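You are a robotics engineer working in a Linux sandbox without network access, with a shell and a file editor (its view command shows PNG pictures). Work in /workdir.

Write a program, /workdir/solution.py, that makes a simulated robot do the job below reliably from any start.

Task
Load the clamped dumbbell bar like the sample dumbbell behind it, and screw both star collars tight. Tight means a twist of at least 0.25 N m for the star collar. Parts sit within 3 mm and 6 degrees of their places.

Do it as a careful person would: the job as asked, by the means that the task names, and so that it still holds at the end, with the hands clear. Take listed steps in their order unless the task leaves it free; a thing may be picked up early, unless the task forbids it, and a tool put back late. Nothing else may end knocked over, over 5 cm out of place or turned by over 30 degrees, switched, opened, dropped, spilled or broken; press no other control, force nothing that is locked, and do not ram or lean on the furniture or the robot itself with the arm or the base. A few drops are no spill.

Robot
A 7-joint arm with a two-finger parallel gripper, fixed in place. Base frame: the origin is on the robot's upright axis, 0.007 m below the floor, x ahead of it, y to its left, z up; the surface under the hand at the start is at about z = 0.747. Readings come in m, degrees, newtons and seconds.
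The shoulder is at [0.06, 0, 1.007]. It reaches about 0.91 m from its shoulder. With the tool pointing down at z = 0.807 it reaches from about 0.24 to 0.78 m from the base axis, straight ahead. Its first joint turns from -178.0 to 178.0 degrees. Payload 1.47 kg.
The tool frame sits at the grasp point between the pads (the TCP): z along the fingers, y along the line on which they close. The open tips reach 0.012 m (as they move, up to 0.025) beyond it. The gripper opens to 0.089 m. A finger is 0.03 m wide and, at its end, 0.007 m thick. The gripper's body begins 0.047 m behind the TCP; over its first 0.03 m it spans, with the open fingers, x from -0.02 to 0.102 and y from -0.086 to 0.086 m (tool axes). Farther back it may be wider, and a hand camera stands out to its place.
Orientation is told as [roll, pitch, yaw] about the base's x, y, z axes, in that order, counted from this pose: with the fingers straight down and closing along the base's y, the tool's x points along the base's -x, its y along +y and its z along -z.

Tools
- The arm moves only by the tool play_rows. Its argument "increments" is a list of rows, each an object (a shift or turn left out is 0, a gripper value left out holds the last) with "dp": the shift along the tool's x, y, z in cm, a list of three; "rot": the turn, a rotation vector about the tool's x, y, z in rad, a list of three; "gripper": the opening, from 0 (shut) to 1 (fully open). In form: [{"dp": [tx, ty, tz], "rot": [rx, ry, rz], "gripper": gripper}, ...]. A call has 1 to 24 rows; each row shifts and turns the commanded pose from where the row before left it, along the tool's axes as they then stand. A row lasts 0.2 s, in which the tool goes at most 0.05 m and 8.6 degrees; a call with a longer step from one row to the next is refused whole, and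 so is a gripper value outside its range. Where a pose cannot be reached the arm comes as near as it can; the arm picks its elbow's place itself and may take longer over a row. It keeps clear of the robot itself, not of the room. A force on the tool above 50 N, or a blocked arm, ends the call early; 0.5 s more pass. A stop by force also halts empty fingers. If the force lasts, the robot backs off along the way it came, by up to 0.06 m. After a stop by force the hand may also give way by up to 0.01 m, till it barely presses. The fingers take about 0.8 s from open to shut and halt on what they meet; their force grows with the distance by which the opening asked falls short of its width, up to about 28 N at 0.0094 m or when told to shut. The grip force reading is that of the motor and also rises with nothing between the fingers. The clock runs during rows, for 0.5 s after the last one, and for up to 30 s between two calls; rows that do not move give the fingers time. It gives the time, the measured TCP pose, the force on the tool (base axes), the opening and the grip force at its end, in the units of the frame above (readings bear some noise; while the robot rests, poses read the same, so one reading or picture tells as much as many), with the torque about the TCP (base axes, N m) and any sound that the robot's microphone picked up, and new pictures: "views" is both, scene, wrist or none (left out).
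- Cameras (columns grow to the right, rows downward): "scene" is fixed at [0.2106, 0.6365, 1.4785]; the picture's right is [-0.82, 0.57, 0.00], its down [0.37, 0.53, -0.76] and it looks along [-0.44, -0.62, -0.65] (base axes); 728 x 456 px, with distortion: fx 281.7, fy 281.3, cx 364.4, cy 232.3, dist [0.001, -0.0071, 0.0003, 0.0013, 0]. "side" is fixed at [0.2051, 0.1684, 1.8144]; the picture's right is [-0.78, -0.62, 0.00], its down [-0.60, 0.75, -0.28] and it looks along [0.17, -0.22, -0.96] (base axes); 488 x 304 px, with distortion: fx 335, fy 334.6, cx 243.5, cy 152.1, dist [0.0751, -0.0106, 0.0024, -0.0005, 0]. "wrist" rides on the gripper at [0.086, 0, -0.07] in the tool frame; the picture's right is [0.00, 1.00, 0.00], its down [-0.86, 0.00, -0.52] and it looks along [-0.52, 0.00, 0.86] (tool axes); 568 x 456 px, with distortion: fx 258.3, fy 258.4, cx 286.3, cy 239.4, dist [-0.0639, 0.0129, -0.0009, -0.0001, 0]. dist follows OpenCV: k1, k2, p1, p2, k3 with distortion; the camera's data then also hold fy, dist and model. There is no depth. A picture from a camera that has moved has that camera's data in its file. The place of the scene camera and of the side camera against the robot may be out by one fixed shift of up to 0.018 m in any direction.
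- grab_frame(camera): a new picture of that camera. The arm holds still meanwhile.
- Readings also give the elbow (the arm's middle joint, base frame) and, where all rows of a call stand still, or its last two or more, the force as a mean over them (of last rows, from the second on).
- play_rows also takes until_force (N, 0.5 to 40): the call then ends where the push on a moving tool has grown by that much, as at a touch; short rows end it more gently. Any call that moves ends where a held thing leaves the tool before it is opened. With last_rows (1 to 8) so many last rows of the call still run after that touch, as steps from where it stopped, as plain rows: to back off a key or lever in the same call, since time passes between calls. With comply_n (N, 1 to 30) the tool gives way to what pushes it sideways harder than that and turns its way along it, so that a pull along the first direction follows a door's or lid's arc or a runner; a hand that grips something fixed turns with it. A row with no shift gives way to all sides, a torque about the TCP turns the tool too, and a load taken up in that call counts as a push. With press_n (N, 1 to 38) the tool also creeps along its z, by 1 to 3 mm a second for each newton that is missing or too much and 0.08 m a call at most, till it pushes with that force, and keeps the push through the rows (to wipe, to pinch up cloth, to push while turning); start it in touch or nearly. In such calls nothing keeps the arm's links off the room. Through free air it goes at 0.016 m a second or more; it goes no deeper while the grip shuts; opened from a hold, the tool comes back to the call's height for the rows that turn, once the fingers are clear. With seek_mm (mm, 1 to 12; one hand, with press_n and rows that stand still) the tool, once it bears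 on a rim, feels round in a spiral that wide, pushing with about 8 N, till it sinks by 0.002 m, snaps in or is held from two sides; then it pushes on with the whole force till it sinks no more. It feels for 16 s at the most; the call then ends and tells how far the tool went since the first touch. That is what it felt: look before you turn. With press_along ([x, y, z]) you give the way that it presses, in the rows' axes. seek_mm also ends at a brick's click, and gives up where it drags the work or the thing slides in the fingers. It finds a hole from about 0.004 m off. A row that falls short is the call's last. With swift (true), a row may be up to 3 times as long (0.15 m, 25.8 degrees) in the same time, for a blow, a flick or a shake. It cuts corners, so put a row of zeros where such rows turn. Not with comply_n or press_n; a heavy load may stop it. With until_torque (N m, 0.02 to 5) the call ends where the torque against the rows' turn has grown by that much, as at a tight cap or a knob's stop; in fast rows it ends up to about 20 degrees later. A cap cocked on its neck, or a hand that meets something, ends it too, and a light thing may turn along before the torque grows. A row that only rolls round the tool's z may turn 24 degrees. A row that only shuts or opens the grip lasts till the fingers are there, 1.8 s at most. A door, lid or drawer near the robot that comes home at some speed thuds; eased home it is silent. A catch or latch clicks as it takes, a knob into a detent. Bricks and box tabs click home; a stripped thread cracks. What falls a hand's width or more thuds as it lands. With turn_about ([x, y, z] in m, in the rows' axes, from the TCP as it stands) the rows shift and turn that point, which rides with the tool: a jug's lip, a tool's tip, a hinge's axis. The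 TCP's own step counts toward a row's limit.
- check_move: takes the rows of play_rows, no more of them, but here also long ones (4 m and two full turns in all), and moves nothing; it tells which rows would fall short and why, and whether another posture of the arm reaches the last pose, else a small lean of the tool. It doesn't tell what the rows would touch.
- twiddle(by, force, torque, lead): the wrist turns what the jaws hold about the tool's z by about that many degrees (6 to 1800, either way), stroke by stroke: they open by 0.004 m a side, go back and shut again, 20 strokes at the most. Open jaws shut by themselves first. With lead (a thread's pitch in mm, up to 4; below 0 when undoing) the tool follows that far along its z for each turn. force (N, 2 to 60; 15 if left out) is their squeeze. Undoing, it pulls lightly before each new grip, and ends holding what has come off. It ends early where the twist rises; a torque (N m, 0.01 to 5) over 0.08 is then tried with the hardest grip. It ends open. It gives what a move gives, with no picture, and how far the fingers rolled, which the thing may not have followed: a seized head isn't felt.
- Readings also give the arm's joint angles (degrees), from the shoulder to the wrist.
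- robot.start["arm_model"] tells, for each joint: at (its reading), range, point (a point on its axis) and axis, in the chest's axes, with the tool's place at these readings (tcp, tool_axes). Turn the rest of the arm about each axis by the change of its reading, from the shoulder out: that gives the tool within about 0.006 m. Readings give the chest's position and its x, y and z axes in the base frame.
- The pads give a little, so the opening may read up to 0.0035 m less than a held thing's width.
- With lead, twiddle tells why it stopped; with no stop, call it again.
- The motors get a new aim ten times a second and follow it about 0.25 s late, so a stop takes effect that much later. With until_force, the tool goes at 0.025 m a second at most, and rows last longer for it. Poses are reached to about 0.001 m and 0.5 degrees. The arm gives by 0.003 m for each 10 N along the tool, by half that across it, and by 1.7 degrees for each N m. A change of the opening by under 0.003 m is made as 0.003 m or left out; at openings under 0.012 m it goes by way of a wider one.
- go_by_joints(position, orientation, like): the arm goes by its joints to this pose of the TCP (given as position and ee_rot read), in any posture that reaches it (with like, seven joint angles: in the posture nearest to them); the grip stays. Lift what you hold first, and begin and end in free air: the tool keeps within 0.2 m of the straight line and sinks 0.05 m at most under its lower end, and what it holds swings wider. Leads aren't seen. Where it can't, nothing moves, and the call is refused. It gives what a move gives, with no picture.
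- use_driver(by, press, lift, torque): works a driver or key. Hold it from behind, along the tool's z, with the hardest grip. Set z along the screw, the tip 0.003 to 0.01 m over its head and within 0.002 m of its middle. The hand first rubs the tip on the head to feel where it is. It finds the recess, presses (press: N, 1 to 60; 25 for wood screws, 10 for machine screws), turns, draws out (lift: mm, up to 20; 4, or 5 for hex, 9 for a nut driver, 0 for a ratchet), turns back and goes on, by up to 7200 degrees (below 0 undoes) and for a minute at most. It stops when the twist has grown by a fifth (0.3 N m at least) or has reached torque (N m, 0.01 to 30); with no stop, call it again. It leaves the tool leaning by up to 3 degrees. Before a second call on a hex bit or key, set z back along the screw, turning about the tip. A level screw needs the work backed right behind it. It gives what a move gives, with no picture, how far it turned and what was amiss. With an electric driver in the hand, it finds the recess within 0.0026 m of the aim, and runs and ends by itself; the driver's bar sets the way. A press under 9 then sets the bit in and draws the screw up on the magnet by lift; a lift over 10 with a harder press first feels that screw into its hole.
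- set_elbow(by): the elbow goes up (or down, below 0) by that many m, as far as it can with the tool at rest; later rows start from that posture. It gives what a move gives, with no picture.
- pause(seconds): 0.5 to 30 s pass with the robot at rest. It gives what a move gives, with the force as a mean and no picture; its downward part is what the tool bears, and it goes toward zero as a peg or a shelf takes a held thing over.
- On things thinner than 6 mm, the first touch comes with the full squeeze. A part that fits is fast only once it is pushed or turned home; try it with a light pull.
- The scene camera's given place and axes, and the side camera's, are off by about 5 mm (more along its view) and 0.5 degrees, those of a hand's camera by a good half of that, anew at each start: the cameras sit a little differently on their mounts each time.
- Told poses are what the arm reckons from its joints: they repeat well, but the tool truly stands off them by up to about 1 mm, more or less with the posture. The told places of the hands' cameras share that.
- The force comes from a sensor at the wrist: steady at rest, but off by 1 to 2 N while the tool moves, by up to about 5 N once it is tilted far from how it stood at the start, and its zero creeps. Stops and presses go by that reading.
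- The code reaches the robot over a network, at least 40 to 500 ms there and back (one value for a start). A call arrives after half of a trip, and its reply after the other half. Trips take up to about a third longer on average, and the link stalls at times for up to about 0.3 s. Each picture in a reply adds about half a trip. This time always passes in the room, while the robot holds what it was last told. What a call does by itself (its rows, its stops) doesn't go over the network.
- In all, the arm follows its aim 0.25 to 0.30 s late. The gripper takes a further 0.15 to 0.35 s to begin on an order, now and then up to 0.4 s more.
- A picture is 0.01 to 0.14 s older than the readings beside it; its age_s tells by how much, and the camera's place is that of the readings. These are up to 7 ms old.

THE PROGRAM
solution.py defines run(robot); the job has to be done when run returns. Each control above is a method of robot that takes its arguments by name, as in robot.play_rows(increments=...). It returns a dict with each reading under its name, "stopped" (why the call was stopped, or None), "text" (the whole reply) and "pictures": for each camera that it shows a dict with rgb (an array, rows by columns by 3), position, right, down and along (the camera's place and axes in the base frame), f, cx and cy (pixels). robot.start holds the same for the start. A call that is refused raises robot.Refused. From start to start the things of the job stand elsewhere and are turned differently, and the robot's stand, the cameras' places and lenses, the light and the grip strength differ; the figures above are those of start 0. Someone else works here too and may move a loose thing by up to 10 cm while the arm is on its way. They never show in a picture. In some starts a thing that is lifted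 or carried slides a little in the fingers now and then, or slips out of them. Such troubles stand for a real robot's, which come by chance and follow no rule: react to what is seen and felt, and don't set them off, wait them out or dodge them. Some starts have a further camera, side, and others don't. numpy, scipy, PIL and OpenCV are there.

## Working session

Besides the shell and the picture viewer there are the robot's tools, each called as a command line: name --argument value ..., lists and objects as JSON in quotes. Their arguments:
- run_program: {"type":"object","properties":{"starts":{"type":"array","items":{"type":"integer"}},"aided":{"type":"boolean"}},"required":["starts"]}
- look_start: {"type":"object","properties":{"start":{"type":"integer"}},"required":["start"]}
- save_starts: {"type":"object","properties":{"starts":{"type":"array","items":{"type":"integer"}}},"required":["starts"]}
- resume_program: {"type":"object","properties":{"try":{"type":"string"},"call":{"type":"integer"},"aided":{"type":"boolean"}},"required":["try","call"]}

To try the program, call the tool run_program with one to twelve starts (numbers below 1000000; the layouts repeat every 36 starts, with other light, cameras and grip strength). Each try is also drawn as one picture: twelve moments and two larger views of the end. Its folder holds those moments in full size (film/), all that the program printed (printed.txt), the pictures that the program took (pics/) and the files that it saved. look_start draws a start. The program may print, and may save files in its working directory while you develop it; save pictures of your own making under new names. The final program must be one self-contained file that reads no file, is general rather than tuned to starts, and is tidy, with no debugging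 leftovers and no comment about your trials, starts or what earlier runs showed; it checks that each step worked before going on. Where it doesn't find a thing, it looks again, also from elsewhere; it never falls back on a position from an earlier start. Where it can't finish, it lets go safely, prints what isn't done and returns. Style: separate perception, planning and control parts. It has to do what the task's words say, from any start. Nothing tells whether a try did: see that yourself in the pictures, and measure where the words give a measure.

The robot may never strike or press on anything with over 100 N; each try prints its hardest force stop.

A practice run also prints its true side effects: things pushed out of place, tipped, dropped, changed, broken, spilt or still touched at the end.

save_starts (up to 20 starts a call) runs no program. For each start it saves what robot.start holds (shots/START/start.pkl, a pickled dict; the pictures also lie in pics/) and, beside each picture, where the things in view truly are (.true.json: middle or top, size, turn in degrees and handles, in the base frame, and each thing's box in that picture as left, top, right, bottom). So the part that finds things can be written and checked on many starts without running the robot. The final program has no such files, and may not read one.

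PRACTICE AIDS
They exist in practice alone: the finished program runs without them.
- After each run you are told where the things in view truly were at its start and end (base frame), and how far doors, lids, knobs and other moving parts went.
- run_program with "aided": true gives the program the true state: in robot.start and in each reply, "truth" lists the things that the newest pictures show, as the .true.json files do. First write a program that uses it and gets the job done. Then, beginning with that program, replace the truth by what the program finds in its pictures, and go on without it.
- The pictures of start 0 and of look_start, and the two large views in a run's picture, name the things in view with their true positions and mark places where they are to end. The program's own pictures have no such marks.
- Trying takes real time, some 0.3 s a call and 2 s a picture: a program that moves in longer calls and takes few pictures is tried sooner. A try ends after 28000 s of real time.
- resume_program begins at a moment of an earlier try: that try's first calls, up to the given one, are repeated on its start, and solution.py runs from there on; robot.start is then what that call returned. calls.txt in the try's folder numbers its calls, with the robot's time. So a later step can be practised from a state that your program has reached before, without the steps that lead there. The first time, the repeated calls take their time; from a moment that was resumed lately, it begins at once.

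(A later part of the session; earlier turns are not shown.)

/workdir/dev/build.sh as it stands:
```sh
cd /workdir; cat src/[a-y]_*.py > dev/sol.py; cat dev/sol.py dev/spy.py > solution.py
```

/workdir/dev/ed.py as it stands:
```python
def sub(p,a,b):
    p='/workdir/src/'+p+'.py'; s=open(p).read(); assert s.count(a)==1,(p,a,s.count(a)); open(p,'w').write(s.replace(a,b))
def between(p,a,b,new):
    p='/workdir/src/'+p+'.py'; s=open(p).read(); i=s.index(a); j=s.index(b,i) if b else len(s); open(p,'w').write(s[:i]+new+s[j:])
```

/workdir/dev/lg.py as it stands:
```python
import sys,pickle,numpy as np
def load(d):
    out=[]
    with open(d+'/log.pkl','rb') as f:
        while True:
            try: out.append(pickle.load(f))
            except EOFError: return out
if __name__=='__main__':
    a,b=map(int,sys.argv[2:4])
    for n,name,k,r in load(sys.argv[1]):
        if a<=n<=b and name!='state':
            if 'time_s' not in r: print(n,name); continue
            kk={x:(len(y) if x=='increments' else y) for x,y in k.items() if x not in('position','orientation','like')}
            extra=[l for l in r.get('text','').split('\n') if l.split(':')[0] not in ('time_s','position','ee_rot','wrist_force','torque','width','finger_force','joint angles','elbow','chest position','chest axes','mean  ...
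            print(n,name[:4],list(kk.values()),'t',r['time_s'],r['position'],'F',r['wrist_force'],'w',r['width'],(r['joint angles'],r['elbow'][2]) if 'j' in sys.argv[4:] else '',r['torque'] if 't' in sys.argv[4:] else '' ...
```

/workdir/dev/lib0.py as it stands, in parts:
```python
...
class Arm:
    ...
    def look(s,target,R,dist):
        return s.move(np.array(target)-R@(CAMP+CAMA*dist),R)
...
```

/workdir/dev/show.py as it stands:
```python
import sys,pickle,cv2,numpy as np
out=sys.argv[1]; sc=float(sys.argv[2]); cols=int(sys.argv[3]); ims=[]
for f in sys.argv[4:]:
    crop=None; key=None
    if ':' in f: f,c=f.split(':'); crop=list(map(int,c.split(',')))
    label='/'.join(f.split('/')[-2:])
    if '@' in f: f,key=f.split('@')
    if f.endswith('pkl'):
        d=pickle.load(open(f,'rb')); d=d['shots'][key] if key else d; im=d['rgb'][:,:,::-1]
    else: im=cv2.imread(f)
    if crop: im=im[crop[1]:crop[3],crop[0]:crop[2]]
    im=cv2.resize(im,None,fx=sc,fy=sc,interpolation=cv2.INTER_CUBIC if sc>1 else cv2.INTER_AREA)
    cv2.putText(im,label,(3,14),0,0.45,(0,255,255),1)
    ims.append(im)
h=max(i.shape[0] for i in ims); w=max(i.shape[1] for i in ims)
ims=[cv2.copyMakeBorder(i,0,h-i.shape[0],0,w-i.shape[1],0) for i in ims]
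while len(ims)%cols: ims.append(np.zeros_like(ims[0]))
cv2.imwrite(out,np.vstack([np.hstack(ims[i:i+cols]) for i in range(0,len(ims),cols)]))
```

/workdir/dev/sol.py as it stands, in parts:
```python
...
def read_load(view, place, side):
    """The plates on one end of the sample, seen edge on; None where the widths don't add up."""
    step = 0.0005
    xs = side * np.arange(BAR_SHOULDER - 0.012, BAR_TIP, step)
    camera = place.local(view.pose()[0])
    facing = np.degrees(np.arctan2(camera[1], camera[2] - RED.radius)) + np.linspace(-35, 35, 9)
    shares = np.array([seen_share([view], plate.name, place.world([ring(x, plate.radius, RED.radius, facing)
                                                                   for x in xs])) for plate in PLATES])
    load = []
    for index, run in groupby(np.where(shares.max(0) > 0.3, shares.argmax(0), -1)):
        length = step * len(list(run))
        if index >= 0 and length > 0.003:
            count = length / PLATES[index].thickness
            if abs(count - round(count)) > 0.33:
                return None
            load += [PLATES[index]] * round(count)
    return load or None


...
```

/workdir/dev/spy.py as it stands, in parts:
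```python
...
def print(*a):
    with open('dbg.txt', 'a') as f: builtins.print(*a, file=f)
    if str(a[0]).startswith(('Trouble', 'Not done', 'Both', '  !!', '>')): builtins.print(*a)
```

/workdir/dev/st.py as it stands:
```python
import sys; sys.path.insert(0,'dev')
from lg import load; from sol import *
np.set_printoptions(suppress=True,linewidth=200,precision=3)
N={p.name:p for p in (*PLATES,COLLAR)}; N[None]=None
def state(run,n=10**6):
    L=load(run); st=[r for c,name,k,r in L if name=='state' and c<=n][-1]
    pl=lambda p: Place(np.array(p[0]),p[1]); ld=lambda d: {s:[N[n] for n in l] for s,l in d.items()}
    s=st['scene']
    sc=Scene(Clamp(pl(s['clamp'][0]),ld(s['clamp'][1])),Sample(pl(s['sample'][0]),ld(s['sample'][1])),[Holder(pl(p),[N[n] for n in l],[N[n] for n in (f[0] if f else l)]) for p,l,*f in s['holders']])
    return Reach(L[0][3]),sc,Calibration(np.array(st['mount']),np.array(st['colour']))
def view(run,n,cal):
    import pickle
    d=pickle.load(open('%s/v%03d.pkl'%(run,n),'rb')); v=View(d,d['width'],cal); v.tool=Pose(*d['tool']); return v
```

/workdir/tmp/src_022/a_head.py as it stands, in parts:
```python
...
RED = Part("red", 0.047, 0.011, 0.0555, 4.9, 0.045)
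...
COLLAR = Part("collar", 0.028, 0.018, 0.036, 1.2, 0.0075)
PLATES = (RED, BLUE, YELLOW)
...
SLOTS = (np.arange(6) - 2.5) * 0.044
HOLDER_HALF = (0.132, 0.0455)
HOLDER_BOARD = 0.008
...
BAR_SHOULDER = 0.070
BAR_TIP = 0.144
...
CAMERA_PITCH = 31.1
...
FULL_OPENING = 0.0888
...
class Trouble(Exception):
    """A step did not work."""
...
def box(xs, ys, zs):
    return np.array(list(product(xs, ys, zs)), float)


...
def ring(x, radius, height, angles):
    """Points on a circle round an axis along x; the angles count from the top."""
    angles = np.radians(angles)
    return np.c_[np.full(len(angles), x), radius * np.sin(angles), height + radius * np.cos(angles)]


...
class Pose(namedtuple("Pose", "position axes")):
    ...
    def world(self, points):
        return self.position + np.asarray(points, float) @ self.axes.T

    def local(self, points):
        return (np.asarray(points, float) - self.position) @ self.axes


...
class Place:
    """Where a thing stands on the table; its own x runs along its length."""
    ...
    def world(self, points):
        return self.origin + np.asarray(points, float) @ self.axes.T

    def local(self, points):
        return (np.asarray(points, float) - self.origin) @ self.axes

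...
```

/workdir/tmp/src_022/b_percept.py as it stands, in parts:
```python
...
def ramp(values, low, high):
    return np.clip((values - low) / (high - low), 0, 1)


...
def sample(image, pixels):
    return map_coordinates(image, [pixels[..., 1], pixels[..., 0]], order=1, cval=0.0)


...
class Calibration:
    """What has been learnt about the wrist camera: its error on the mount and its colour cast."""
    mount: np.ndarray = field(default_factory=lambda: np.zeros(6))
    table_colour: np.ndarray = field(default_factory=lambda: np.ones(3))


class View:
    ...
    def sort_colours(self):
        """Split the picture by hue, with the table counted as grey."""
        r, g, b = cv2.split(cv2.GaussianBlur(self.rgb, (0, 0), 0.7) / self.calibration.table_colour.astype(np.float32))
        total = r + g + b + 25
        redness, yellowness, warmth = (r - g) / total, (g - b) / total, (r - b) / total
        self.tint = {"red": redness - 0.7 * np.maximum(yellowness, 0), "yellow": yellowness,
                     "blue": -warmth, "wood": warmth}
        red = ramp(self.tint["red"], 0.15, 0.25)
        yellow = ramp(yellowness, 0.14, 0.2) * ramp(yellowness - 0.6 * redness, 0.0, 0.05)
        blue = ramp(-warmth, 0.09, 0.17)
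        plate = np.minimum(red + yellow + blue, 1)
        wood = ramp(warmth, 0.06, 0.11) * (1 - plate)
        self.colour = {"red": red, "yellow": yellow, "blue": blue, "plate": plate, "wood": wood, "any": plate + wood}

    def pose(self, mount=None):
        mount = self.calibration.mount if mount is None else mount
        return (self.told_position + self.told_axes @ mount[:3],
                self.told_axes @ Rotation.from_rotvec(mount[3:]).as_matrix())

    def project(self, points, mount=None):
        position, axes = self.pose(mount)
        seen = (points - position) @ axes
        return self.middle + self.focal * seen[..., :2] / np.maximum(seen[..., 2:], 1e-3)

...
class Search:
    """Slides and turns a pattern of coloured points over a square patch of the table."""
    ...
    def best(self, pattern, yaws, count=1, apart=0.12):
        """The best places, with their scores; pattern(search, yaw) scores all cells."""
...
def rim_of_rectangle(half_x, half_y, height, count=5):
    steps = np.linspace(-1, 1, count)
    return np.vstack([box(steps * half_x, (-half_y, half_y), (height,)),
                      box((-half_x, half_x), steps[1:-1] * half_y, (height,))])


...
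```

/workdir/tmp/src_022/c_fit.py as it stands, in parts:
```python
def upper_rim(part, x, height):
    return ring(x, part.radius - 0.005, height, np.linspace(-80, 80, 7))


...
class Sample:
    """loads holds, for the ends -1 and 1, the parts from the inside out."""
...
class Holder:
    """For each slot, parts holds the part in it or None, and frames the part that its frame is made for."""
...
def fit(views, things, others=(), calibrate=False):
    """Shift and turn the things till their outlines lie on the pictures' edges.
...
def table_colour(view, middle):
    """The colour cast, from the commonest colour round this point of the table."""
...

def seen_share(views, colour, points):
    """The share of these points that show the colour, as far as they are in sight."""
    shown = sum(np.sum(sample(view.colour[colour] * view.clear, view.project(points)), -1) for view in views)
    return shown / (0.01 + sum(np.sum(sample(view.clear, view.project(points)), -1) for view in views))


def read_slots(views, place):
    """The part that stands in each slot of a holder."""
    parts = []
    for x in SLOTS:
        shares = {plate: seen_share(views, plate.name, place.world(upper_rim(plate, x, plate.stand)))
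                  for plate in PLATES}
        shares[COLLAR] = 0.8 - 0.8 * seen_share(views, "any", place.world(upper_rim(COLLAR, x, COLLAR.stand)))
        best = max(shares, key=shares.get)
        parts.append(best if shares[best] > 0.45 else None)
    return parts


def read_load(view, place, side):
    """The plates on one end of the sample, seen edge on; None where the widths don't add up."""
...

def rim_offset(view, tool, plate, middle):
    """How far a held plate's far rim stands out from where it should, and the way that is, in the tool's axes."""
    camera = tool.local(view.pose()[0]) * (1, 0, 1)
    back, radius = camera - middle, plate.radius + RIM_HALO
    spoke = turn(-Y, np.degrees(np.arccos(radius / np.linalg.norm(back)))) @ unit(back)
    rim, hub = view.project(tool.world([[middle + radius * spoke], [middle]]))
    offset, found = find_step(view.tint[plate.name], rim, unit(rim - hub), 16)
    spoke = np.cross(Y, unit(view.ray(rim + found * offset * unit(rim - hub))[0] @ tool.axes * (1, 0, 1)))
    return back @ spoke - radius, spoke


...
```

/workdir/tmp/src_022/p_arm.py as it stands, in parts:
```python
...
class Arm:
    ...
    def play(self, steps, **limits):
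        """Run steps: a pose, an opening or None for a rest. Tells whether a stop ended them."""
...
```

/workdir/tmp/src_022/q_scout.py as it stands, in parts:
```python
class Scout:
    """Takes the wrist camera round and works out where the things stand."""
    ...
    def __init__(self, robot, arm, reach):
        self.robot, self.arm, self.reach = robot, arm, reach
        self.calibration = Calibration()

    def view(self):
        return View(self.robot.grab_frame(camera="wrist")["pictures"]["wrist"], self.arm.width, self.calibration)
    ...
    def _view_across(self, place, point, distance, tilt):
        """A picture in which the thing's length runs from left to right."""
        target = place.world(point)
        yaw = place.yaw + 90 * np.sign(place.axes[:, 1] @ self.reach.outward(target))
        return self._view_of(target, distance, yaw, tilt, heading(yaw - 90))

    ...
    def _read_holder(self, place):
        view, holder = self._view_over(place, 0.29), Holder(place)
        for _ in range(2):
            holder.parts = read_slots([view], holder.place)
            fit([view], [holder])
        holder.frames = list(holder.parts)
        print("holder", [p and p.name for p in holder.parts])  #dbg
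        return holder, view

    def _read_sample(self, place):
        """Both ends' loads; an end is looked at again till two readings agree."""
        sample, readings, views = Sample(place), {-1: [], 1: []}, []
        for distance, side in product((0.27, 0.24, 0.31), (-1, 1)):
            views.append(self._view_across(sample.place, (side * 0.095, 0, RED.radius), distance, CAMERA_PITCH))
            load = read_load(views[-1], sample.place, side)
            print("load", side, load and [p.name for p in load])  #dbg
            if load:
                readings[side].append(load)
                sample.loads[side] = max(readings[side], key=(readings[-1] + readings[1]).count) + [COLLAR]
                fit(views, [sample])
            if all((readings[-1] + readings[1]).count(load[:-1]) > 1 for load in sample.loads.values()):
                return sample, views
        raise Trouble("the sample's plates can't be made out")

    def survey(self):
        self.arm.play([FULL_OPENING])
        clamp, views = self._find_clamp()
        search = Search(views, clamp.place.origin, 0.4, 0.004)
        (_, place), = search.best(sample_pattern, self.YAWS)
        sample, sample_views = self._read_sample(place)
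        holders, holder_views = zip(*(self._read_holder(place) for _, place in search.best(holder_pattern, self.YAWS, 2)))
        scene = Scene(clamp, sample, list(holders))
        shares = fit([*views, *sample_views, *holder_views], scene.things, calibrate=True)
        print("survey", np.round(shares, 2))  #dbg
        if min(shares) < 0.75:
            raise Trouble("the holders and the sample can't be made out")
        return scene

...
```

View /workdir/tmp/a.png

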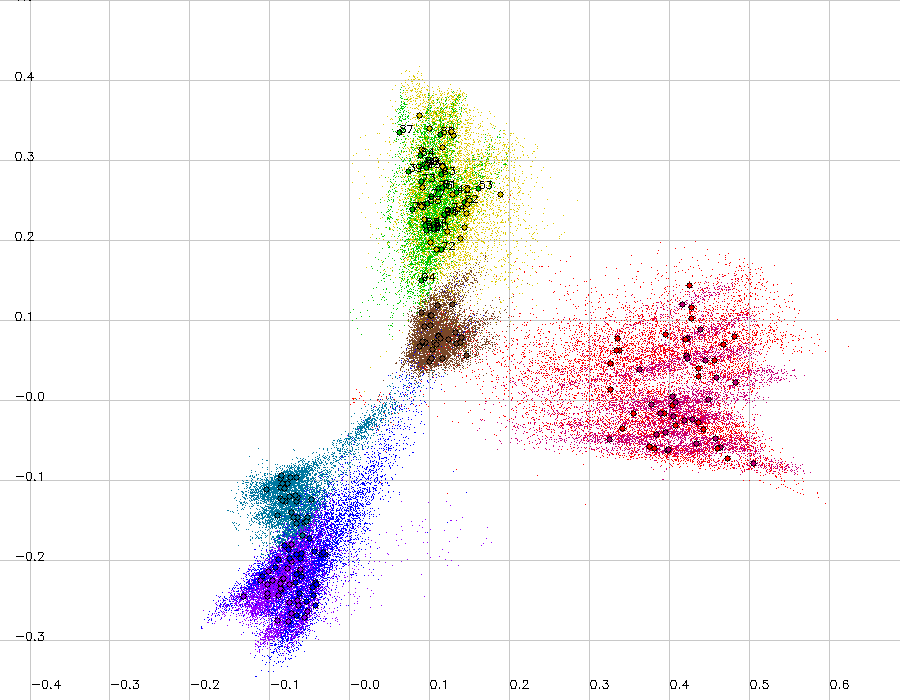

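```bash
cd /workdir && python - <<'EOF'
import pickle,numpy as np
O=pickle.load(open('tmp/colours.pkl','rb'))
def y(c): r,g,b=c.T; return (g-b)/(r+g+b+25)
rows=sorted((np.percentile(y(D['Hwood']),[50,97]).round(2).tolist(),np.percentile(y(D['Hyellow']),[10,50]).round(2).tolist(),np.percentile(y(D['Syellow']),[10,50]).round(2).tolist(),R[-2:]) for R,(D,tc) in O.items())
for r in rows[:7]+rows[-5:]: print(r)
EOF
cat > dev/t12.py <<'EOF'
from st import *
import glob
for R in sorted(glob.glob('runs/019_*')+glob.glob('runs/022_*')+sys.argv[1:]):
    L=load(R); S=[(c,r) for c,name,k,r in L if name=='state' and r['scene']]
    if not S: continue
    n=S[0][0]; reach,sc,cal=state(R,n); place=sc.sample.place; o=[]
    for c in [c for c,name,k,r in L if name=='grab_frame' and c<=n][-8:-2]:
        v=view(R,c,cal); camera=place.local(v.pose()[0]); side=np.sign(camera[0])
        if abs(abs(camera[0])-0.095)>0.02 or abs(v.pose()[1][:,0]@place.along)<0.98: continue
        step=0.0005; xs = side * np.arange(BAR_SHOULDER - 0.012, BAR_TIP, step)
        facing = np.degrees(np.arctan2(camera[1], camera[2] - RED.radius)) + np.linspace(-35, 35, 9)
        v.colour['yellow']=ramp(v.tint['yellow'],.09,.14)*(1-v.colour['red'])
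        shares = np.array([seen_share([v], plate.name, place.world([ring(x, plate.radius, RED.radius, facing) for x in xs])) for plate in PLATES])
        o.append('%d:'%(1000*camera[0])+' '.join('%s%.2f'%('rby'[i],l*step/PLATES[i].thickness) for i,l in [(i,len(list(r))) for i,r in groupby(np.where(shares.max(0) > 0.3, shares.argmax(0), -1))] if i>=0))
    print(R[-2:],' | '.join(o))
EOF
dev/py dev/t12.py
```

```text
([0.05, 0.06], [0.14, 0.2], [0.17, 0.22], '85')
([0.05, 0.07], [0.2, 0.26], [0.2, 0.29], '80')
([0.05, 0.08], [0.24, 0.34], [0.2, 0.29], '89')
([0.06, 0.08], [0.13, 0.22], [0.23, 0.33], '86')
([0.06, 0.09], [0.15, 0.21], [0.22, 0.26], '76')
([0.07, 0.1], [0.13, 0.19], [0.16, 0.23], '91')
([0.07, 0.1], [0.17, 0.23], [0.13, 0.19], '72')
([0.11, 0.14], [0.19, 0.27], [0.18, 0.24], '78')
([0.11, 0.14], [0.24, 0.31], [0.22, 0.29], '39')
([0.11, 0.15], [0.27, 0.36], [0.21, 0.31], '84')
([0.12, 0.16], [0.15, 0.2], [0.15, 0.21], '92')
([0.12, 0.16], [0.17, 0.23], [0.18, 0.27], '81')
72 85:r2.09 b1.89 y1.00 | -104:r2.14 b1.89 y1.00 | 89:r2.09 b1.83 y1.00 | -99:r2.14 b1.89 y0.94
73 -91:r2.09 b1.83 y1.00 | 94:r2.09 b1.83 y1.06
74 -98:r2.14 b1.83 y0.94 | 91:r2.14 b1.83 y0.94 | -96:r2.14 b1.83 y0.94
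76 -95:r2.09 b1.94 y1.00 | 94:r2.14 b1.89 y1.00
77 -97:r2.18 b1.83 y1.06 | 93:r2.14 b1.83 y1.06
78 -96:r2.09 b1.83 y1.06 | 91:r2.14 b1.78 y1.00 | -93:r2.09 b1.83 y1.00
80 -98:r2.18 b1.83 y1.06 | 89:r2.14 b1.83 y1.00
81 -99:r2.14 b1.94 y1.06 | 93:r2.09 b1.83 y1.00
82 -92:r2.18 b1.89 y1.00 | 88:r2.18 b1.83 y1.00
84 -101:r2.14 b1.89 y1.12 | 91:r2.14 b1.83 y1.06
83 -100: | -95:r2.18 b1.83 y1.00 | 94:r2.14 b1.83 y1.06
85 -96:r2.14 b1.83 y1.00 | 93:r2.09 b1.83 y0.94
86 -94:r2.14 b1.83 y1.00 | 94:r2.18 b1.89 y1.12
87 -99:r2.09 b1.89 y1.00 | 93:r2.09 b1.83 y1.12
88 -94:r2.14 b1.89 y0.94 | 91:r2.14 b1.83 y1.06
89 -99:r2.14 b1.83 y1.12 | 89:r2.14 b1.78 y1.00
90 -95:r2.14 b1.89 y0.88 | 95:r2.14 b1.83 y0.94 | -94:r2.09 b1.83 y0.94 | 94:r2.09 b1.83 y0.94 | -94:r2.09 b1.78 y0.88
91 -98:r2.18 b1.89 y1.00 | 91:r2.09 b1.89 y1.00
92 -97:r2.14 b1.89 y1.00 | 94:r2.14 b1.89 y1.00
93 -93:r2.18 b1.89 y1.00 | 93:r2.14 b1.94 y1.12
94 -97:r2.09 b1.83 y0.88 | 93:r2.05 b1.89 y0.88
95 99:r2.14 b1.89 y1.06 | -99:r2.14 b1.83 y1.00 | 94:r2.14 b1.78 y1.00 | -96:r2.14 b1.83 y1.00
```

```bash
cd /workdir && dev/py - <<'EOF'
from ed import *
sub('b_percept','''its error on the mount and its colour cast."""''','''its error on the mount and how it shows table and wood."""''')
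sub('b_percept','''    table_colour: np.ndarray = field(default_factory=lambda: np.ones(3))
''','''    table_colour: np.ndarray = field(default_factory=lambda: np.ones(3))
    wood_yellowness: float = 0.05
''')
sub('b_percept','''        yellow = ramp(yellowness, 0.14, 0.2) * ramp(yellowness - 0.6 * redness, 0.0, 0.05)
''','''        yellow = (ramp(yellowness - self.calibration.wood_yellowness, 0.03, 0.07)
                  * ramp(yellowness - 0.6 * redness, 0.0, 0.05))
''')
sub('b_percept','plate = np.minimum(red + yellow + blue, 1)','plate = np.minimum(red + blue, 1)')
sub('c_fit','''def seen_share''','''def wood_yellowness(view, place):
    """How yellow the margin of a holder's board looks."""
    margin = place.world(rim_of_rectangle(*np.subtract(HOLDER_HALF, 0.006), HOLDER_BOARD, 25))
    return float(np.median(sample(view.tint["yellow"], view.project(margin))))


def seen_share''')
sub('q_scout','''        for _ in range(2):
            holder.parts''','''        for _ in range(2):
            self.calibration.wood_yellowness = wood_yellowness(view, holder.place)
            view.sort_colours()
            holder.parts''')
sub('q_scout','''        self.arm.play([FULL_OPENING])
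''','''        self.calibration = Calibration()
        self.arm.play([FULL_OPENING])
''')
EOF
sh dev/build.sh; cat > dev/t13.py <<'EOF'
"""replay the survey on saved pictures"""
from st import *
import glob,sol,io,contextlib
for R in sys.argv[1:]:
    L=load(R); S=[(c,r) for c,name,k,r in L if name=='state' and r['scene']]
    if not S: continue
    n=S[0][0]; reach,sc,cal=state(R,n); n0=max(c for c,name,k,r in L if name=='state' and c<n)
    vs=[view(R,c,cal) for c,name,k,r in L if name=='grab_frame' and n0<c<=n]
    k=max(i for i,v in enumerate(vs) if v.tool.position[2]>1.15); cv=vs[k:k+6]; sv=vs[k+6:-2]; hv=vs[-2:]
    search=Search(cv,sc.clamp.place.origin,0.4,0.004); Y=Scout.YAWS
    s=search.best(sample_pattern,Y,2); h=search.best(holder_pattern,Y,3)
    e=lambda p,t:'%d'%(1000*np.linalg.norm(p.origin-t.place.origin))
    o=['S %.2f/%.2f e'%(s[0][0],s[1][0])+e(s[0][1],sc.sample),'H %.2f %.2f/%.2f'%tuple(x[0] for x in h)]
    for v in sv:
        l=read_load(v,s[0][1],np.sign(s[0][1].local(v.pose()[0])[0])); o.append(''.join(p.name[0] for p in l) if l else '-')
    for v,H in zip(hv,sc.holders):
        p=min((x[1] for x in h[:2]),key=lambda p:np.linalg.norm(p.origin-H.place.origin)); hh=Holder(p)
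        for _ in range(2):
            cal.wood_yellowness=wood_yellowness(v,hh.place); v.sort_colours(); hh.parts=read_slots([v],hh.place); fit([v],[hh])
        sh=[]
        for x in SLOTS:
            q=sorted([seen_share([v], pl.name, hh.place.world(upper_rim(pl, x, pl.stand))) for pl in PLATES]+[0.8 - 0.8 * seen_share([v], "any", hh.place.world(upper_rim(COLLAR, x, COLLAR.stand)))]); sh.append((q[-1],q[-1]-q[-2]))
        o.append(''.join(q.name[0] if q else '-' for q in hh.parts)+' e%s w%.2f %.2f %.2f'%(e(p,H),cal.wood_yellowness,*np.min(sh,0)))
    print(R.split('start')[1],*o,flush=True)
EOF
export OMP_NUM_THREADS=1; (dev/py dev/t13.py runs/019_* runs/014_* > tmp/p1.txt &  dev/py dev/t13.py runs/022_* > tmp/p2.txt; wait); cat tmp/p1.txt tmp/p2.txt
```

```text
72 S 0.86/0.37 e7 H 0.78 0.69/0.44 - rrbby rrbby byrcbr e5 w0.05 0.71 0.46 yrbcrb e4 w0.06 0.80 0.35
73 S 0.79/0.57 e3 H 0.77 0.74/0.42 rrbby rrbby byrcbr e0 w-0.01 0.80 0.77 yrbcrb e4 w0.07 0.80 0.80
74 S 0.87/0.44 e2 H 0.82 0.75/0.39 - - - byrcbr e0 w0.06 0.80 0.80 yrbcrb e2 w0.06 0.80 0.75
76 S 0.92/0.61 e3 H 0.78 0.74/0.39 rrbby rrbby byrcbr e0 w-0.01 0.80 0.77 yrbcrb e3 w0.05 0.80 0.80
77 S 0.90/0.47 e12 H 0.81 0.69/0.44 rrbby rrbby byrcbr e3 w0.00 0.80 0.80 yrbcrb e2 w0.07 0.80 0.80
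78 S 0.85/0.22 e6 H 0.79 0.70/0.56 rrbby rrbby rrbby yrbcrb e2 w0.10 0.80 0.71 byrcbr e3 w0.07 0.79 0.55
80 S 0.83/0.57 e2 H 0.79 0.66/0.38 - rrbby byrcbr e2 w-0.06 0.80 0.80 yrbcrb e2 w0.04 0.77 0.77
81 S 0.88/0.53 e3 H 0.77 0.69/0.41 rrbby rrbby byrcbr e4 w-0.02 0.80 0.77 yrbcrb e2 w0.10 0.80 0.71
82 S 0.91/0.47 e6 H 0.74 0.67/0.49 rrbby rrbby byrcbr e2 w0.05 0.72 0.72 yrbcrb e1 w0.07 0.80 0.45
84 S 0.88/0.71 e14 H 0.78 0.58/0.40 rrbby rrbby byrcbr e1 w0.10 0.80 0.63 yrbcrb e4 w0.10 0.80 0.78
39 S 0.79/0.68 e2 H 0.78 0.75/0.44 rrbby rrbby yrbcrb e1 w0.09 0.80 0.80 byrcbr e3 w0.10 0.76 0.72
42 S 0.90/0.39 e14 H 0.78 0.69/0.42 rrbby rrbby yrbcrb e2 w0.08 0.80 0.80 byrcbr e2 w0.08 0.76 0.76
44 S 0.85/0.57 e14 H 0.80 0.68/0.39 rrbby rrbby byrcbr e1 w0.06 0.74 0.74 yrbcrb e3 w0.06 0.75 0.75
53 S 0.87/0.42 e3 H 0.66 0.58/0.38 rrbby rrbby byrcbr e1 w0.04 0.79 0.63 yrbcrb e2 w0.06 0.80 0.80
83 S 0.83/0.45 e9 H 0.83 0.70/0.45 rrbby rrbby byrcbr e1 w-0.03 0.76 0.76 yrbcrb e1 w0.07 0.80 0.80
85 S 0.86/0.55 e10 H 0.78 0.68/0.41 rrbby rrbby byrcbr e3 w0.02 0.80 0.37 yrbcrb e2 w0.04 0.80 0.49
86 S 0.92/0.41 e12 H 0.76 0.74/0.40 rrbby rrbby yrbcrb e1 w0.05 0.80 0.80 byrcbr e2 w-0.06 0.77 0.76
87 S 0.86/0.38 e7 H 0.83 0.68/0.38 rrbby rrbby byrcbr e1 w-0.02 0.80 0.80 yrbcrb e3 w0.07 0.80 0.80
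88 S 0.87/0.54 e1 H 0.76 0.61/0.41 rrbby rrbby byrcbr e3 w0.05 0.78 0.78 yrbcrb e4 w0.08 0.80 0.75
89 S 0.84/0.43 e15 H 0.65 0.55/0.39 rrbby rrbby byrcbr e2 w0.05 0.76 0.76 yrbcrb e2 w0.05 0.80 0.80
90 S 0.86/0.62 e4 H 0.76 0.72/0.38 rrbby rrbby rrbby rrbby rrbby byrcbr e0 w0.08 0.80 0.80 yrbcrb e3 w0.08 0.80 0.80
91 S 0.86/0.33 e11 H 0.79 0.68/0.40 rrbby rrbby byrcbr e0 w-0.03 0.80 0.80 yrbcrb e1 w0.06 0.80 0.58
92 S 0.86/0.68 e12 H 0.75 0.65/0.41 rrbby rrbby yrbcrb e2 w0.10 0.80 0.80 byrcbr e5 w-0.05 0.80 0.52
93 S 0.92/0.52 e13 H 0.80 0.70/0.38 rrbby rrbby byrcbr e0 w-0.04 0.80 0.80 yrbcrb e0 w0.05 0.80 0.80
94 S 0.78/0.39 e17 H 0.77 0.76/0.39 rrbby rrbby yrbcrb e2 w0.06 0.79 0.06 byrcbr e1 w0.07 0.78 0.53
95 S 0.85/0.63 e6 H 0.78 0.74/0.40 rrbby rrbby - yrbcrb e4 w0.07 0.80 0.36 byrcbr e2 w0.06 0.78 0.60
```

```bash
cd /workdir && dev/py - <<'EOF'
from st import *
for R in ['runs/019_start74','runs/019_start80','runs/022_start92','runs/022_start94']:
    L=load(R); S=[(c,r) for c,name,k,r in L if name=='state' and r['scene']]
    n=S[0][0]; reach,sc,cal=state(R,n)
    vs=[view(R,c,cal) for c,name,k,r in L if name=='grab_frame' and c<=n]
    print(R,[(100*table_colour(v,sc.clamp.place.origin)).round().astype(int).tolist() for v in vs])
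EOF
```

```text
runs/019_start74 [[97, 107, 96], [98, 107, 96], [98, 107, 95], [98, 106, 96], [98, 107, 96], [98, 106, 95], [98, 107, 96], [97, 107, 96], [98, 107, 95], [97, 107, 96], [98, 107, 95], [98, 107, 95]]
runs/019_start80 [[94, 108, 98], [94, 108, 98], [94, 108, 98], [94, 107, 98], [94, 107, 98], [94, 108, 98], [94, 107, 98], [94, 108, 98], [95, 108, 97], [95, 107, 98]]
runs/022_start92 [[105, 98, 96], [105, 99, 96], [105, 99, 96], [105, 98, 97], [105, 99, 96], [105, 98, 96], [105, 99, 96], [105, 99, 96], [105, 99, 96], [105, 99, 96], [105, 99, 96]]
runs/022_start94 [[107, 106, 87], [106, 106, 87], [107, 106, 87], [107, 106, 87], [107, 106, 87], [107, 106, 87], [106, 106, 87], [107, 106, 87], [106, 106, 87], [107, 106, 87], [107, 106, 87]]
```

```bash
cd /workdir && dev/py - <<'EOF'
from st import *
R='runs/019_start80'; reach,sc,cal=state(R,34); v=view(R,30,cal); H=sc.holders[0]
m=H.place.world(rim_of_rectangle(*np.subtract(HOLDER_HALF, 0.006), HOLDER_BOARD, 25)); px=v.project(m)
print((100*sample(v.tint['yellow'],px)).round().astype(int))
R='runs/019_start74'; reach,sc,cal=state(R,33); place=sc.sample.place
for c in (21,23,25):
        v=view(R,c,cal); camera=place.local(v.pose()[0]); side=np.sign(camera[0])
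        step=0.0005; xs = side * np.arange(BAR_SHOULDER - 0.012, BAR_TIP, step)
        facing = np.degrees(np.arctan2(camera[1], camera[2] - RED.radius)) + np.linspace(-35, 35, 9)
        shares = np.array([seen_share([v], plate.name, place.world([ring(x, plate.radius, RED.radius, facing) for x in xs])) for plate in PLATES])
        print(''.join(str(int(9.9*s)) for s in shares[2]), read_load(v,place,side) is not None)
EOF
```

```text
[  5 -19   5  -9   5   4   5   4   5   5   5   8   5   4   5   4   4   4  -7  -8  -5  -4   5   4   5   5   5   5   5   4   5   4   5   5   5   5   5   4   5 -15   5 -27   5   3   5   5   0  -6  -5
  -6  -1 -20 -24 -20 -20 -16 -18 -19 -19 -19 -18 -13 -10  -8  -8 -10 -17 -19 -18 -18 -18 -18 -19  -6  -7  -6  -5  -6  -5  -5  -5  -5  -7  -9  -8  -8  -8  -8  -8  -7  -8  -8  -6  -7  -7  -6]
0000000000000000000000000000000000000000000000000000000000000000000000000000000000000000000000000000000000002699999999999864100000000000000000000000000000000000000000000000 True
0000000000000000000000000000000000000000000000000000000000000000000000000000000000000000000000000000000000027999999999998643100000000000000000000000000000000000000000000000 True
0000000000000000000000000000000000000000000000000000000000000000000000000000000000000000000000000000000000004899999999998653100000000000000000000000000000000000000000000000 True
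```

```bash
cd /workdir && dev/py - <<'EOF'
from ed import *
between('c_fit','    margin = place.world(rim_of','def seen_share','''    pixels = view.project(place.world(rim_of_rectangle(*np.subtract(HOLDER_HALF, 0.006), HOLDER_BOARD, 25)))
    return np.average(sample(view.tint["yellow"], pixels), weights=sample(view.colour["wood"], pixels) + 1e-6)


''')
EOF
sh dev/build.sh; sed -i "s/+e(s\[0\]\[1\],sc.sample),/+e(s[0][1],sc.sample)+' y%d'%((s[0][1].yaw-sc.sample.place.yaw+90)%180-90),/" dev/t13.py; sed -i 's/^            count = length \/ PLATES\[index\].thickness/&\n            print(index,round(count,2),end=";")/' dev/sol.py; dev/py dev/t13.py runs/019_start7[24] runs/019_start80 runs/022_start9[45]
```

```text
0 2.36;0 2.23;1 2.0;2 1.12;0 2.32;1 1.94;2 1.0;72 S 0.86/0.37 e7 y6 H 0.78 0.69/0.44 - rrbby rrbby byrcbr e5 w0.06 0.71 0.46 yrbcrb e4 w0.12 0.80 0.35
0 2.41;0 2.36;0 2.41;74 S 0.87/0.44 e2 y-8 H 0.82 0.75/0.39 - - - byrcbr e0 w0.06 0.80 0.80 yrbcrb e2 w0.14 0.80 0.75
0 2.41;0 2.23;1 1.94;2 1.06;80 S 0.83/0.57 e2 y6 H 0.79 0.66/0.38 - rrbby byrcbr e2 w0.05 0.80 0.80 yrbcrb e2 w0.12 0.77 0.77
0 2.09;1 1.83;2 0.88;0 2.09;1 1.83;2 0.88;94 S 0.78/0.39 e17 y0 H 0.77 0.76/0.39 rrbby rrbby yrbcrb e2 w0.13 0.79 0.06 byrcbr e1 w0.07 0.78 0.53
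0 2.32;1 1.83;2 0.94;0 2.23;1 1.89;2 1.06;0 2.36;95 S 0.85/0.63 e6 y6 H 0.78 0.74/0.40 rrbby rrbby - yrbcrb e4 w0.12 0.80 0.36 byrcbr e2 w0.07 0.78 0.60
```

```bash
cd /workdir && dev/py - <<'EOF'
from ed import *
between('c_fit','    pixels = view.project(place.world(rim_of','def seen_share','''    margins = box(np.linspace(SLOTS[0], SLOTS[-1], 40), (0.006 - HOLDER_HALF[1], HOLDER_HALF[1] - 0.006), (HOLDER_BOARD,))
    return np.median(sample(view.tint["yellow"], view.project(place.world(margins))))


''')
sub('c_fit','How yellow the margin of a holder\'s board looks.','How yellow the margins of a holder\'s board look.')
between('q_scout','        sample, readings, views = Sample(place)','        raise Trouble("the sample','''        sample, readings, views = Sample(place, {-1: [RED], 1: [RED]}), {-1: [], 1: []}, []
        for distance, side in product((0.27, 0.24, 0.31), (-1, 1)):
            views.append(self._view_across(sample.place, (side * 0.095, 0, RED.radius), distance, CAMERA_PITCH))
            fit(views, [sample])
            load = read_load(views[-1], sample.place, side)
            print("load", side, load and [p.name for p in load])  #dbg
            if load:
                readings[side].append(load)
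                sample.loads[side] = max(readings[side], key=(readings[-1] + readings[1]).count) + [COLLAR]
            if all((readings[-1] + readings[1]).count(load[:-1]) > 1 for load in sample.loads.values()):
                return sample, views
''')
s=open('dev/t13.py').read()
s=s.replace('''    for v in sv:
        l=read_load(v,s[0][1],np.sign(s[0][1].local(v.pose()[0])[0])); o.append(''.join(p.name[0] for p in l) if l else '-')''','''    sm=Sample(s[0][1],{-1:[RED],1:[RED]})
    for i,v in enumerate(sv):
        fit(sv[:i+1],[sm]); sd=np.sign(s[0][1].local(v.pose()[0])[0]); l=read_load(v,sm.place,sd); o.append(''.join(p.name[0] for p in l) if l else '-')
        if l: sm.loads[sd]=l+[COLLAR]
    o.append('e'+e(sm.place,sc.sample))''').replace("o=['S %.2f/%.2f e'%(s[0][0],s[1][0])+","o=['e'+").replace(",'H %.2f %.2f/%.2f'%tuple(x[0] for x in h)]","]")
open('dev/t13.py','w').write(s)
EOF
sh dev/build.sh; export OMP_NUM_THREADS=1; (dev/py dev/t13.py runs/019_* runs/014_* > tmp/p1.txt &  dev/py dev/t13.py runs/022_* > tmp/p2.txt; wait); cat tmp/p1.txt tmp/p2.txt | sed 's/rrbby/./g; s/byrcbr/B/; s/yrbcrb/Y/; s/0\.//g'
```

```text
72 e7 y6 . . . e0 B e5 w06 71 46 Y e4 w06 80 35
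73 e3 y5 . . e0 B e0 w07 80 77 Y e4 w07 80 80
74 e2 y-8 . . . e0 B e0 w07 80 80 Y e2 w07 80 75
76 e3 y-4 . . e0 B e0 w06 80 77 Y e3 w05 80 80
77 e12 y1 . . e0 B e3 w07 80 80 Y e2 w07 80 80
78 e6 y-5 . . . e0 Y e2 w10 80 71 B e3 w11 79 55
80 e2 y6 . . e0 B e2 w05 80 80 Y e2 w04 77 77
81 e3 y5 . . e0 B e4 w11 80 77 Y e2 w10 80 71
82 e6 y-3 . . e0 B e2 w07 72 72 Y e1 w07 80 45
84 e14 y0 . . e0 B e1 w10 80 63 Y e4 w10 80 78
39 e2 y-6 . . e0 Y e1 w09 80 80 B e3 w10 76 72
42 e14 y0 . . e0 Y e2 w08 80 80 B e2 w08 76 76
44 e14 y0 . . e18 B e1 w06 74 74 Y e3 w07 75 75
53 e3 y-5 . . e0 B e1 w07 79 63 Y e2 w06 80 80
83 e9 y0 . . e0 B e1 w07 76 76 Y e1 w07 80 80
85 e10 y0 . . e0 B e3 w04 80 37 Y e2 w04 80 49
86 e12 y0 . . e0 Y e1 w05 80 80 B e2 w05 77 77
87 e7 y3 . . e0 B e1 w08 80 80 Y e3 w07 80 80
88 e1 y5 . . e0 B e3 w08 78 78 Y e4 w08 80 75
89 e15 y0 . . e0 B e2 w05 76 76 Y e2 w05 80 80
90 e4 y-6 . . . . . e0 B e0 w08 80 80 Y e3 w08 80 80
91 e11 y0 . . e0 B e0 w07 80 80 Y e1 w06 80 58
92 e12 y0 . . e0 Y e2 w10 80 80 B e5 w11 76 52
93 e13 y-2 . . e0 B e0 w06 80 80 Y e0 w05 80 80
94 e17 y0 . . e0 Y e2 w06 79 06 B e1 w07 78 53
95 e6 y6 . . . e0 Y e4 w07 80 36 B e2 w07 78 60
```

```bash
cd /workdir && dev/py - <<'EOF'
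from st import *
for R,n,c,i in (('runs/022_start94',31,27,0),('runs/019_start72',39,36,1),('runs/019_start72',39,39,1)):
    reach,sc,cal=state(R,n+3); v=view(R,c,cal); H=sc.holders[i]
    print(np.array([[seen_share([v], pl.name, H.place.world(upper_rim(pl, x, pl.stand))) for pl in PLATES]+[0.8 - 0.8 * seen_share([v], "any", H.place.world(upper_rim(COLLAR, x, COLLAR.stand)))] for x in SLOTS]).T.round(2))
EOF
python dev/show.py tmp/a.png 2 1 runs/022_start94/v027.pkl:120,130,450,280
```

```text
[[0.   0.95 0.   0.   0.94 0.  ]
 [0.   0.   1.   0.   0.   0.86]
 [1.   0.   0.   0.   0.   0.  ]
 [0.   0.   0.   0.78 0.   0.8 ]]
[[0.  0.  0.  0.  0.  0. ]
 [0.  0.  0.  0.  0.  1. ]
 [0.  0.  0.  0.  0.  0. ]
 [0.8 0.8 0.8 0.8 0.8 0. ]]
[[0.   1.   0.   0.   0.97 0.  ]
 [0.   0.   1.   0.   0.   0.9 ]
 [1.   0.   0.   0.   0.   0.  ]
 [0.   0.   0.   0.8  0.   0.57]]
```

View /workdir/tmp/a.png

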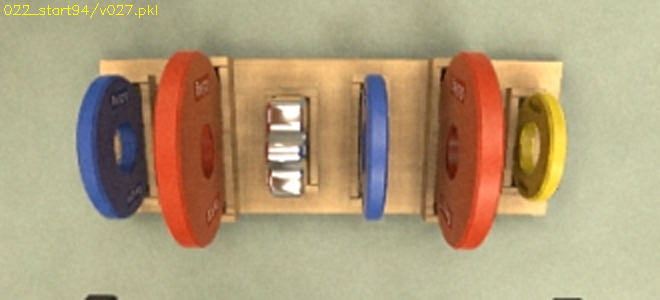

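```bash
cd /workdir && dev/py - <<'EOF'
from ed import *
sub('c_fit','''        shares[COLLAR] = 0.8 - 0.8 * seen_share(views, "any", place.world(upper_rim(COLLAR, x, COLLAR.stand)))
        best = max(shares, key=shares.get)
        parts.append(best if shares[best] > 0.45 else None)''','''        shares[COLLAR] = 0.5 - 0.5 * seen_share(views, "any", place.world(upper_rim(COLLAR, x, COLLAR.stand)))
        best = max(shares, key=shares.get)
        parts.append(best if shares[best] > 0.25 else None)''')
between('c_fit','def seen_share','def rim_offset','''def seen_share(view, colour, points):
    """The share of these points that show the colour, as far as they are in sight."""
    clear = sample(view.clear, view.project(points))
    return np.sum(clear * sample(view.colour[colour], view.project(points)), -1) / (np.sum(clear, -1) + 0.01)


def read_slots(view, place):
    """The part that stands in each slot of a holder."""
    parts = []
    for x in SLOTS:
        shares = {plate: seen_share(view, plate.name, place.world(upper_rim(plate, x, plate.stand)))
                  for plate in PLATES}
        shares[COLLAR] = 0.5 - 0.5 * seen_share(view, "any", place.world(upper_rim(COLLAR, x, COLLAR.stand)))
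        best = max(shares, key=shares.get)
        parts.append(best if shares[best] > 0.25 else None)
    return parts


def read_load(view, place, side):
    """The plates on one end of the sample, seen edge on, and the sample's place as their outer face tells it."""
    distances, step = np.linspace(BAR_SHOULDER - 0.03, BAR_TIP, 200, retstep=True)
    camera = place.local(view.pose()[0])
    facing = np.degrees(np.arctan2(camera[1], camera[2] - RED.radius)) + np.linspace(-35, 35, 9)
    shares = np.array([seen_share(view, plate.name, place.world([ring(x, plate.radius, RED.radius, facing)
                                                                 for x in side * distances])) for plate in PLATES])
    load, reached, outer_face = [], distances[0], BAR_SHOULDER
    for index, run in groupby(np.where(shares.max(0) > 0.3, shares.argmax(0), -1)):
        length = step * len(list(run))
        reached += length
        if index >= 0 and length > 0.003:
            count = length / PLATES[index].thickness
            if abs(count - round(count)) > 0.42:
                return [], place
            load, outer_face = load + [PLATES[index]] * round(count), reached
    excess = outer_face - BAR_SHOULDER - sum(plate.thickness for plate in load)
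    return load, Place(place.world((side * excess, 0, 0)), place.yaw)


''')
sub('q_scout','read_slots([view],','read_slots(view,')
sub('q_scout','            load = read_load(','            load, sample.place = read_load(')
sub('q_scout','''.count) + [COLLAR]
''','''.count) + [COLLAR]
                fit(views, [sample])
''')
s=open('dev/t13.py').read()
s=s.replace('l=read_load','l,sm.place=read_load').replace('l+[COLLAR]\n','l+[COLLAR]; fit(sv[:i+1],[sm])\n').replace('read_slots([v]','read_slots(v').replace('seen_share([v]','seen_share(v')
open('dev/t13.py','w').write(s)
EOF
sh dev/build.sh; dev/py dev/t13.py runs/014_start44 runs/022_start94 runs/019_start74; grep -n -B3 -A14 "call 3[0-9][0-9] putting on a yellow" runs/022_start92/dbg.txt | cut -c1-150; grep -h held runs/022_start92/dbg.txt | tr '\n' ' '
```

```text
44 e14 y0 rrbby rrbby e0 byrcbr e1 w0.06 0.74 0.74 yrbcrb e3 w0.07 0.75 0.75
94 e17 y0 rrbby rrbby e0 yrbcrb e2 w0.06 0.79 0.06 byrcbr e1 w0.07 0.78 0.53
74 e2 y-8 rrbby rrbby rrbby e0 byrcbr e0 w0.07 0.80 0.80 yrbcrb e2 w0.07 0.80 0.75
83-  reached 143.1 of 119.0 [ 0.   0.  45.5] [-0.6 -0.  -2.6]
84-  reached 118.9 of 119.0 [ 0.   0.  49.5] [ 0.2 -2.3 -0.3]
85-  short -0.3
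86:== t=717 call 330 putting on a yellow part (1,)
87-  confirm 0.76 [ 0.  -0.1  0. ] 0.0
88-  took w=8.2 [ 0.56 -0.57 -1.76]
89-  held -0.31 5.28
90-  reached 143.0 of 128.0 [ 0.   0.  54.8] [ 0.5 -0.6 -1.9]
91-  reached 143.1 of 128.0 [ 0.   0.  58.8] [-0.1 -0.4 -1.4]
92-  reached 143.2 of 128.0 [ 0.   0.  50.8] [-0.1 -0.3 -1.7]
93-  reached 143.3 of 128.0 [ 4.   0.  54.8] [-0.1 -0.4 -1.6]
94-  reached 143.0 of 128.0 [-4.   0.  54.8] [ 0.1 -0.1 -1.7]
95-  reached 142.9 of 128.0 [ 0.   0.  62.8] [ 0.7 -0.4 -1.4]
96-  reached 141.8 of 128.0 [ 0.   0.  46.8] [ 0.7 -0.9 -3.3]
97-  reached 141.6 of 128.0 [-0.3  0.  46.5] [ 0.4 -0.5 -3.6]
98-  reached 142.9 of 128.0 [ 4.   0.  58.8] [ 0.3 -0.4 -2. ]
99-  reached 143.0 of 128.0 [-4.   0.  58.8] [ 0.6 -0.2 -1.4]
100-  reached 143.2 of 128.0 [ 4.   0.  50.8] [ 0.6 -0.4 -1.4]
  held 1.43 0.26   held 0.78 -0.41   held 4.05 0.11   held 0.95 1.57   held 3.15 1.10   held 0.87 1.15   held 1.85 2.22   held 2.13 0.65   held 1.10 2.44   held -0.31 5.28   held -5.01 5.12 
```

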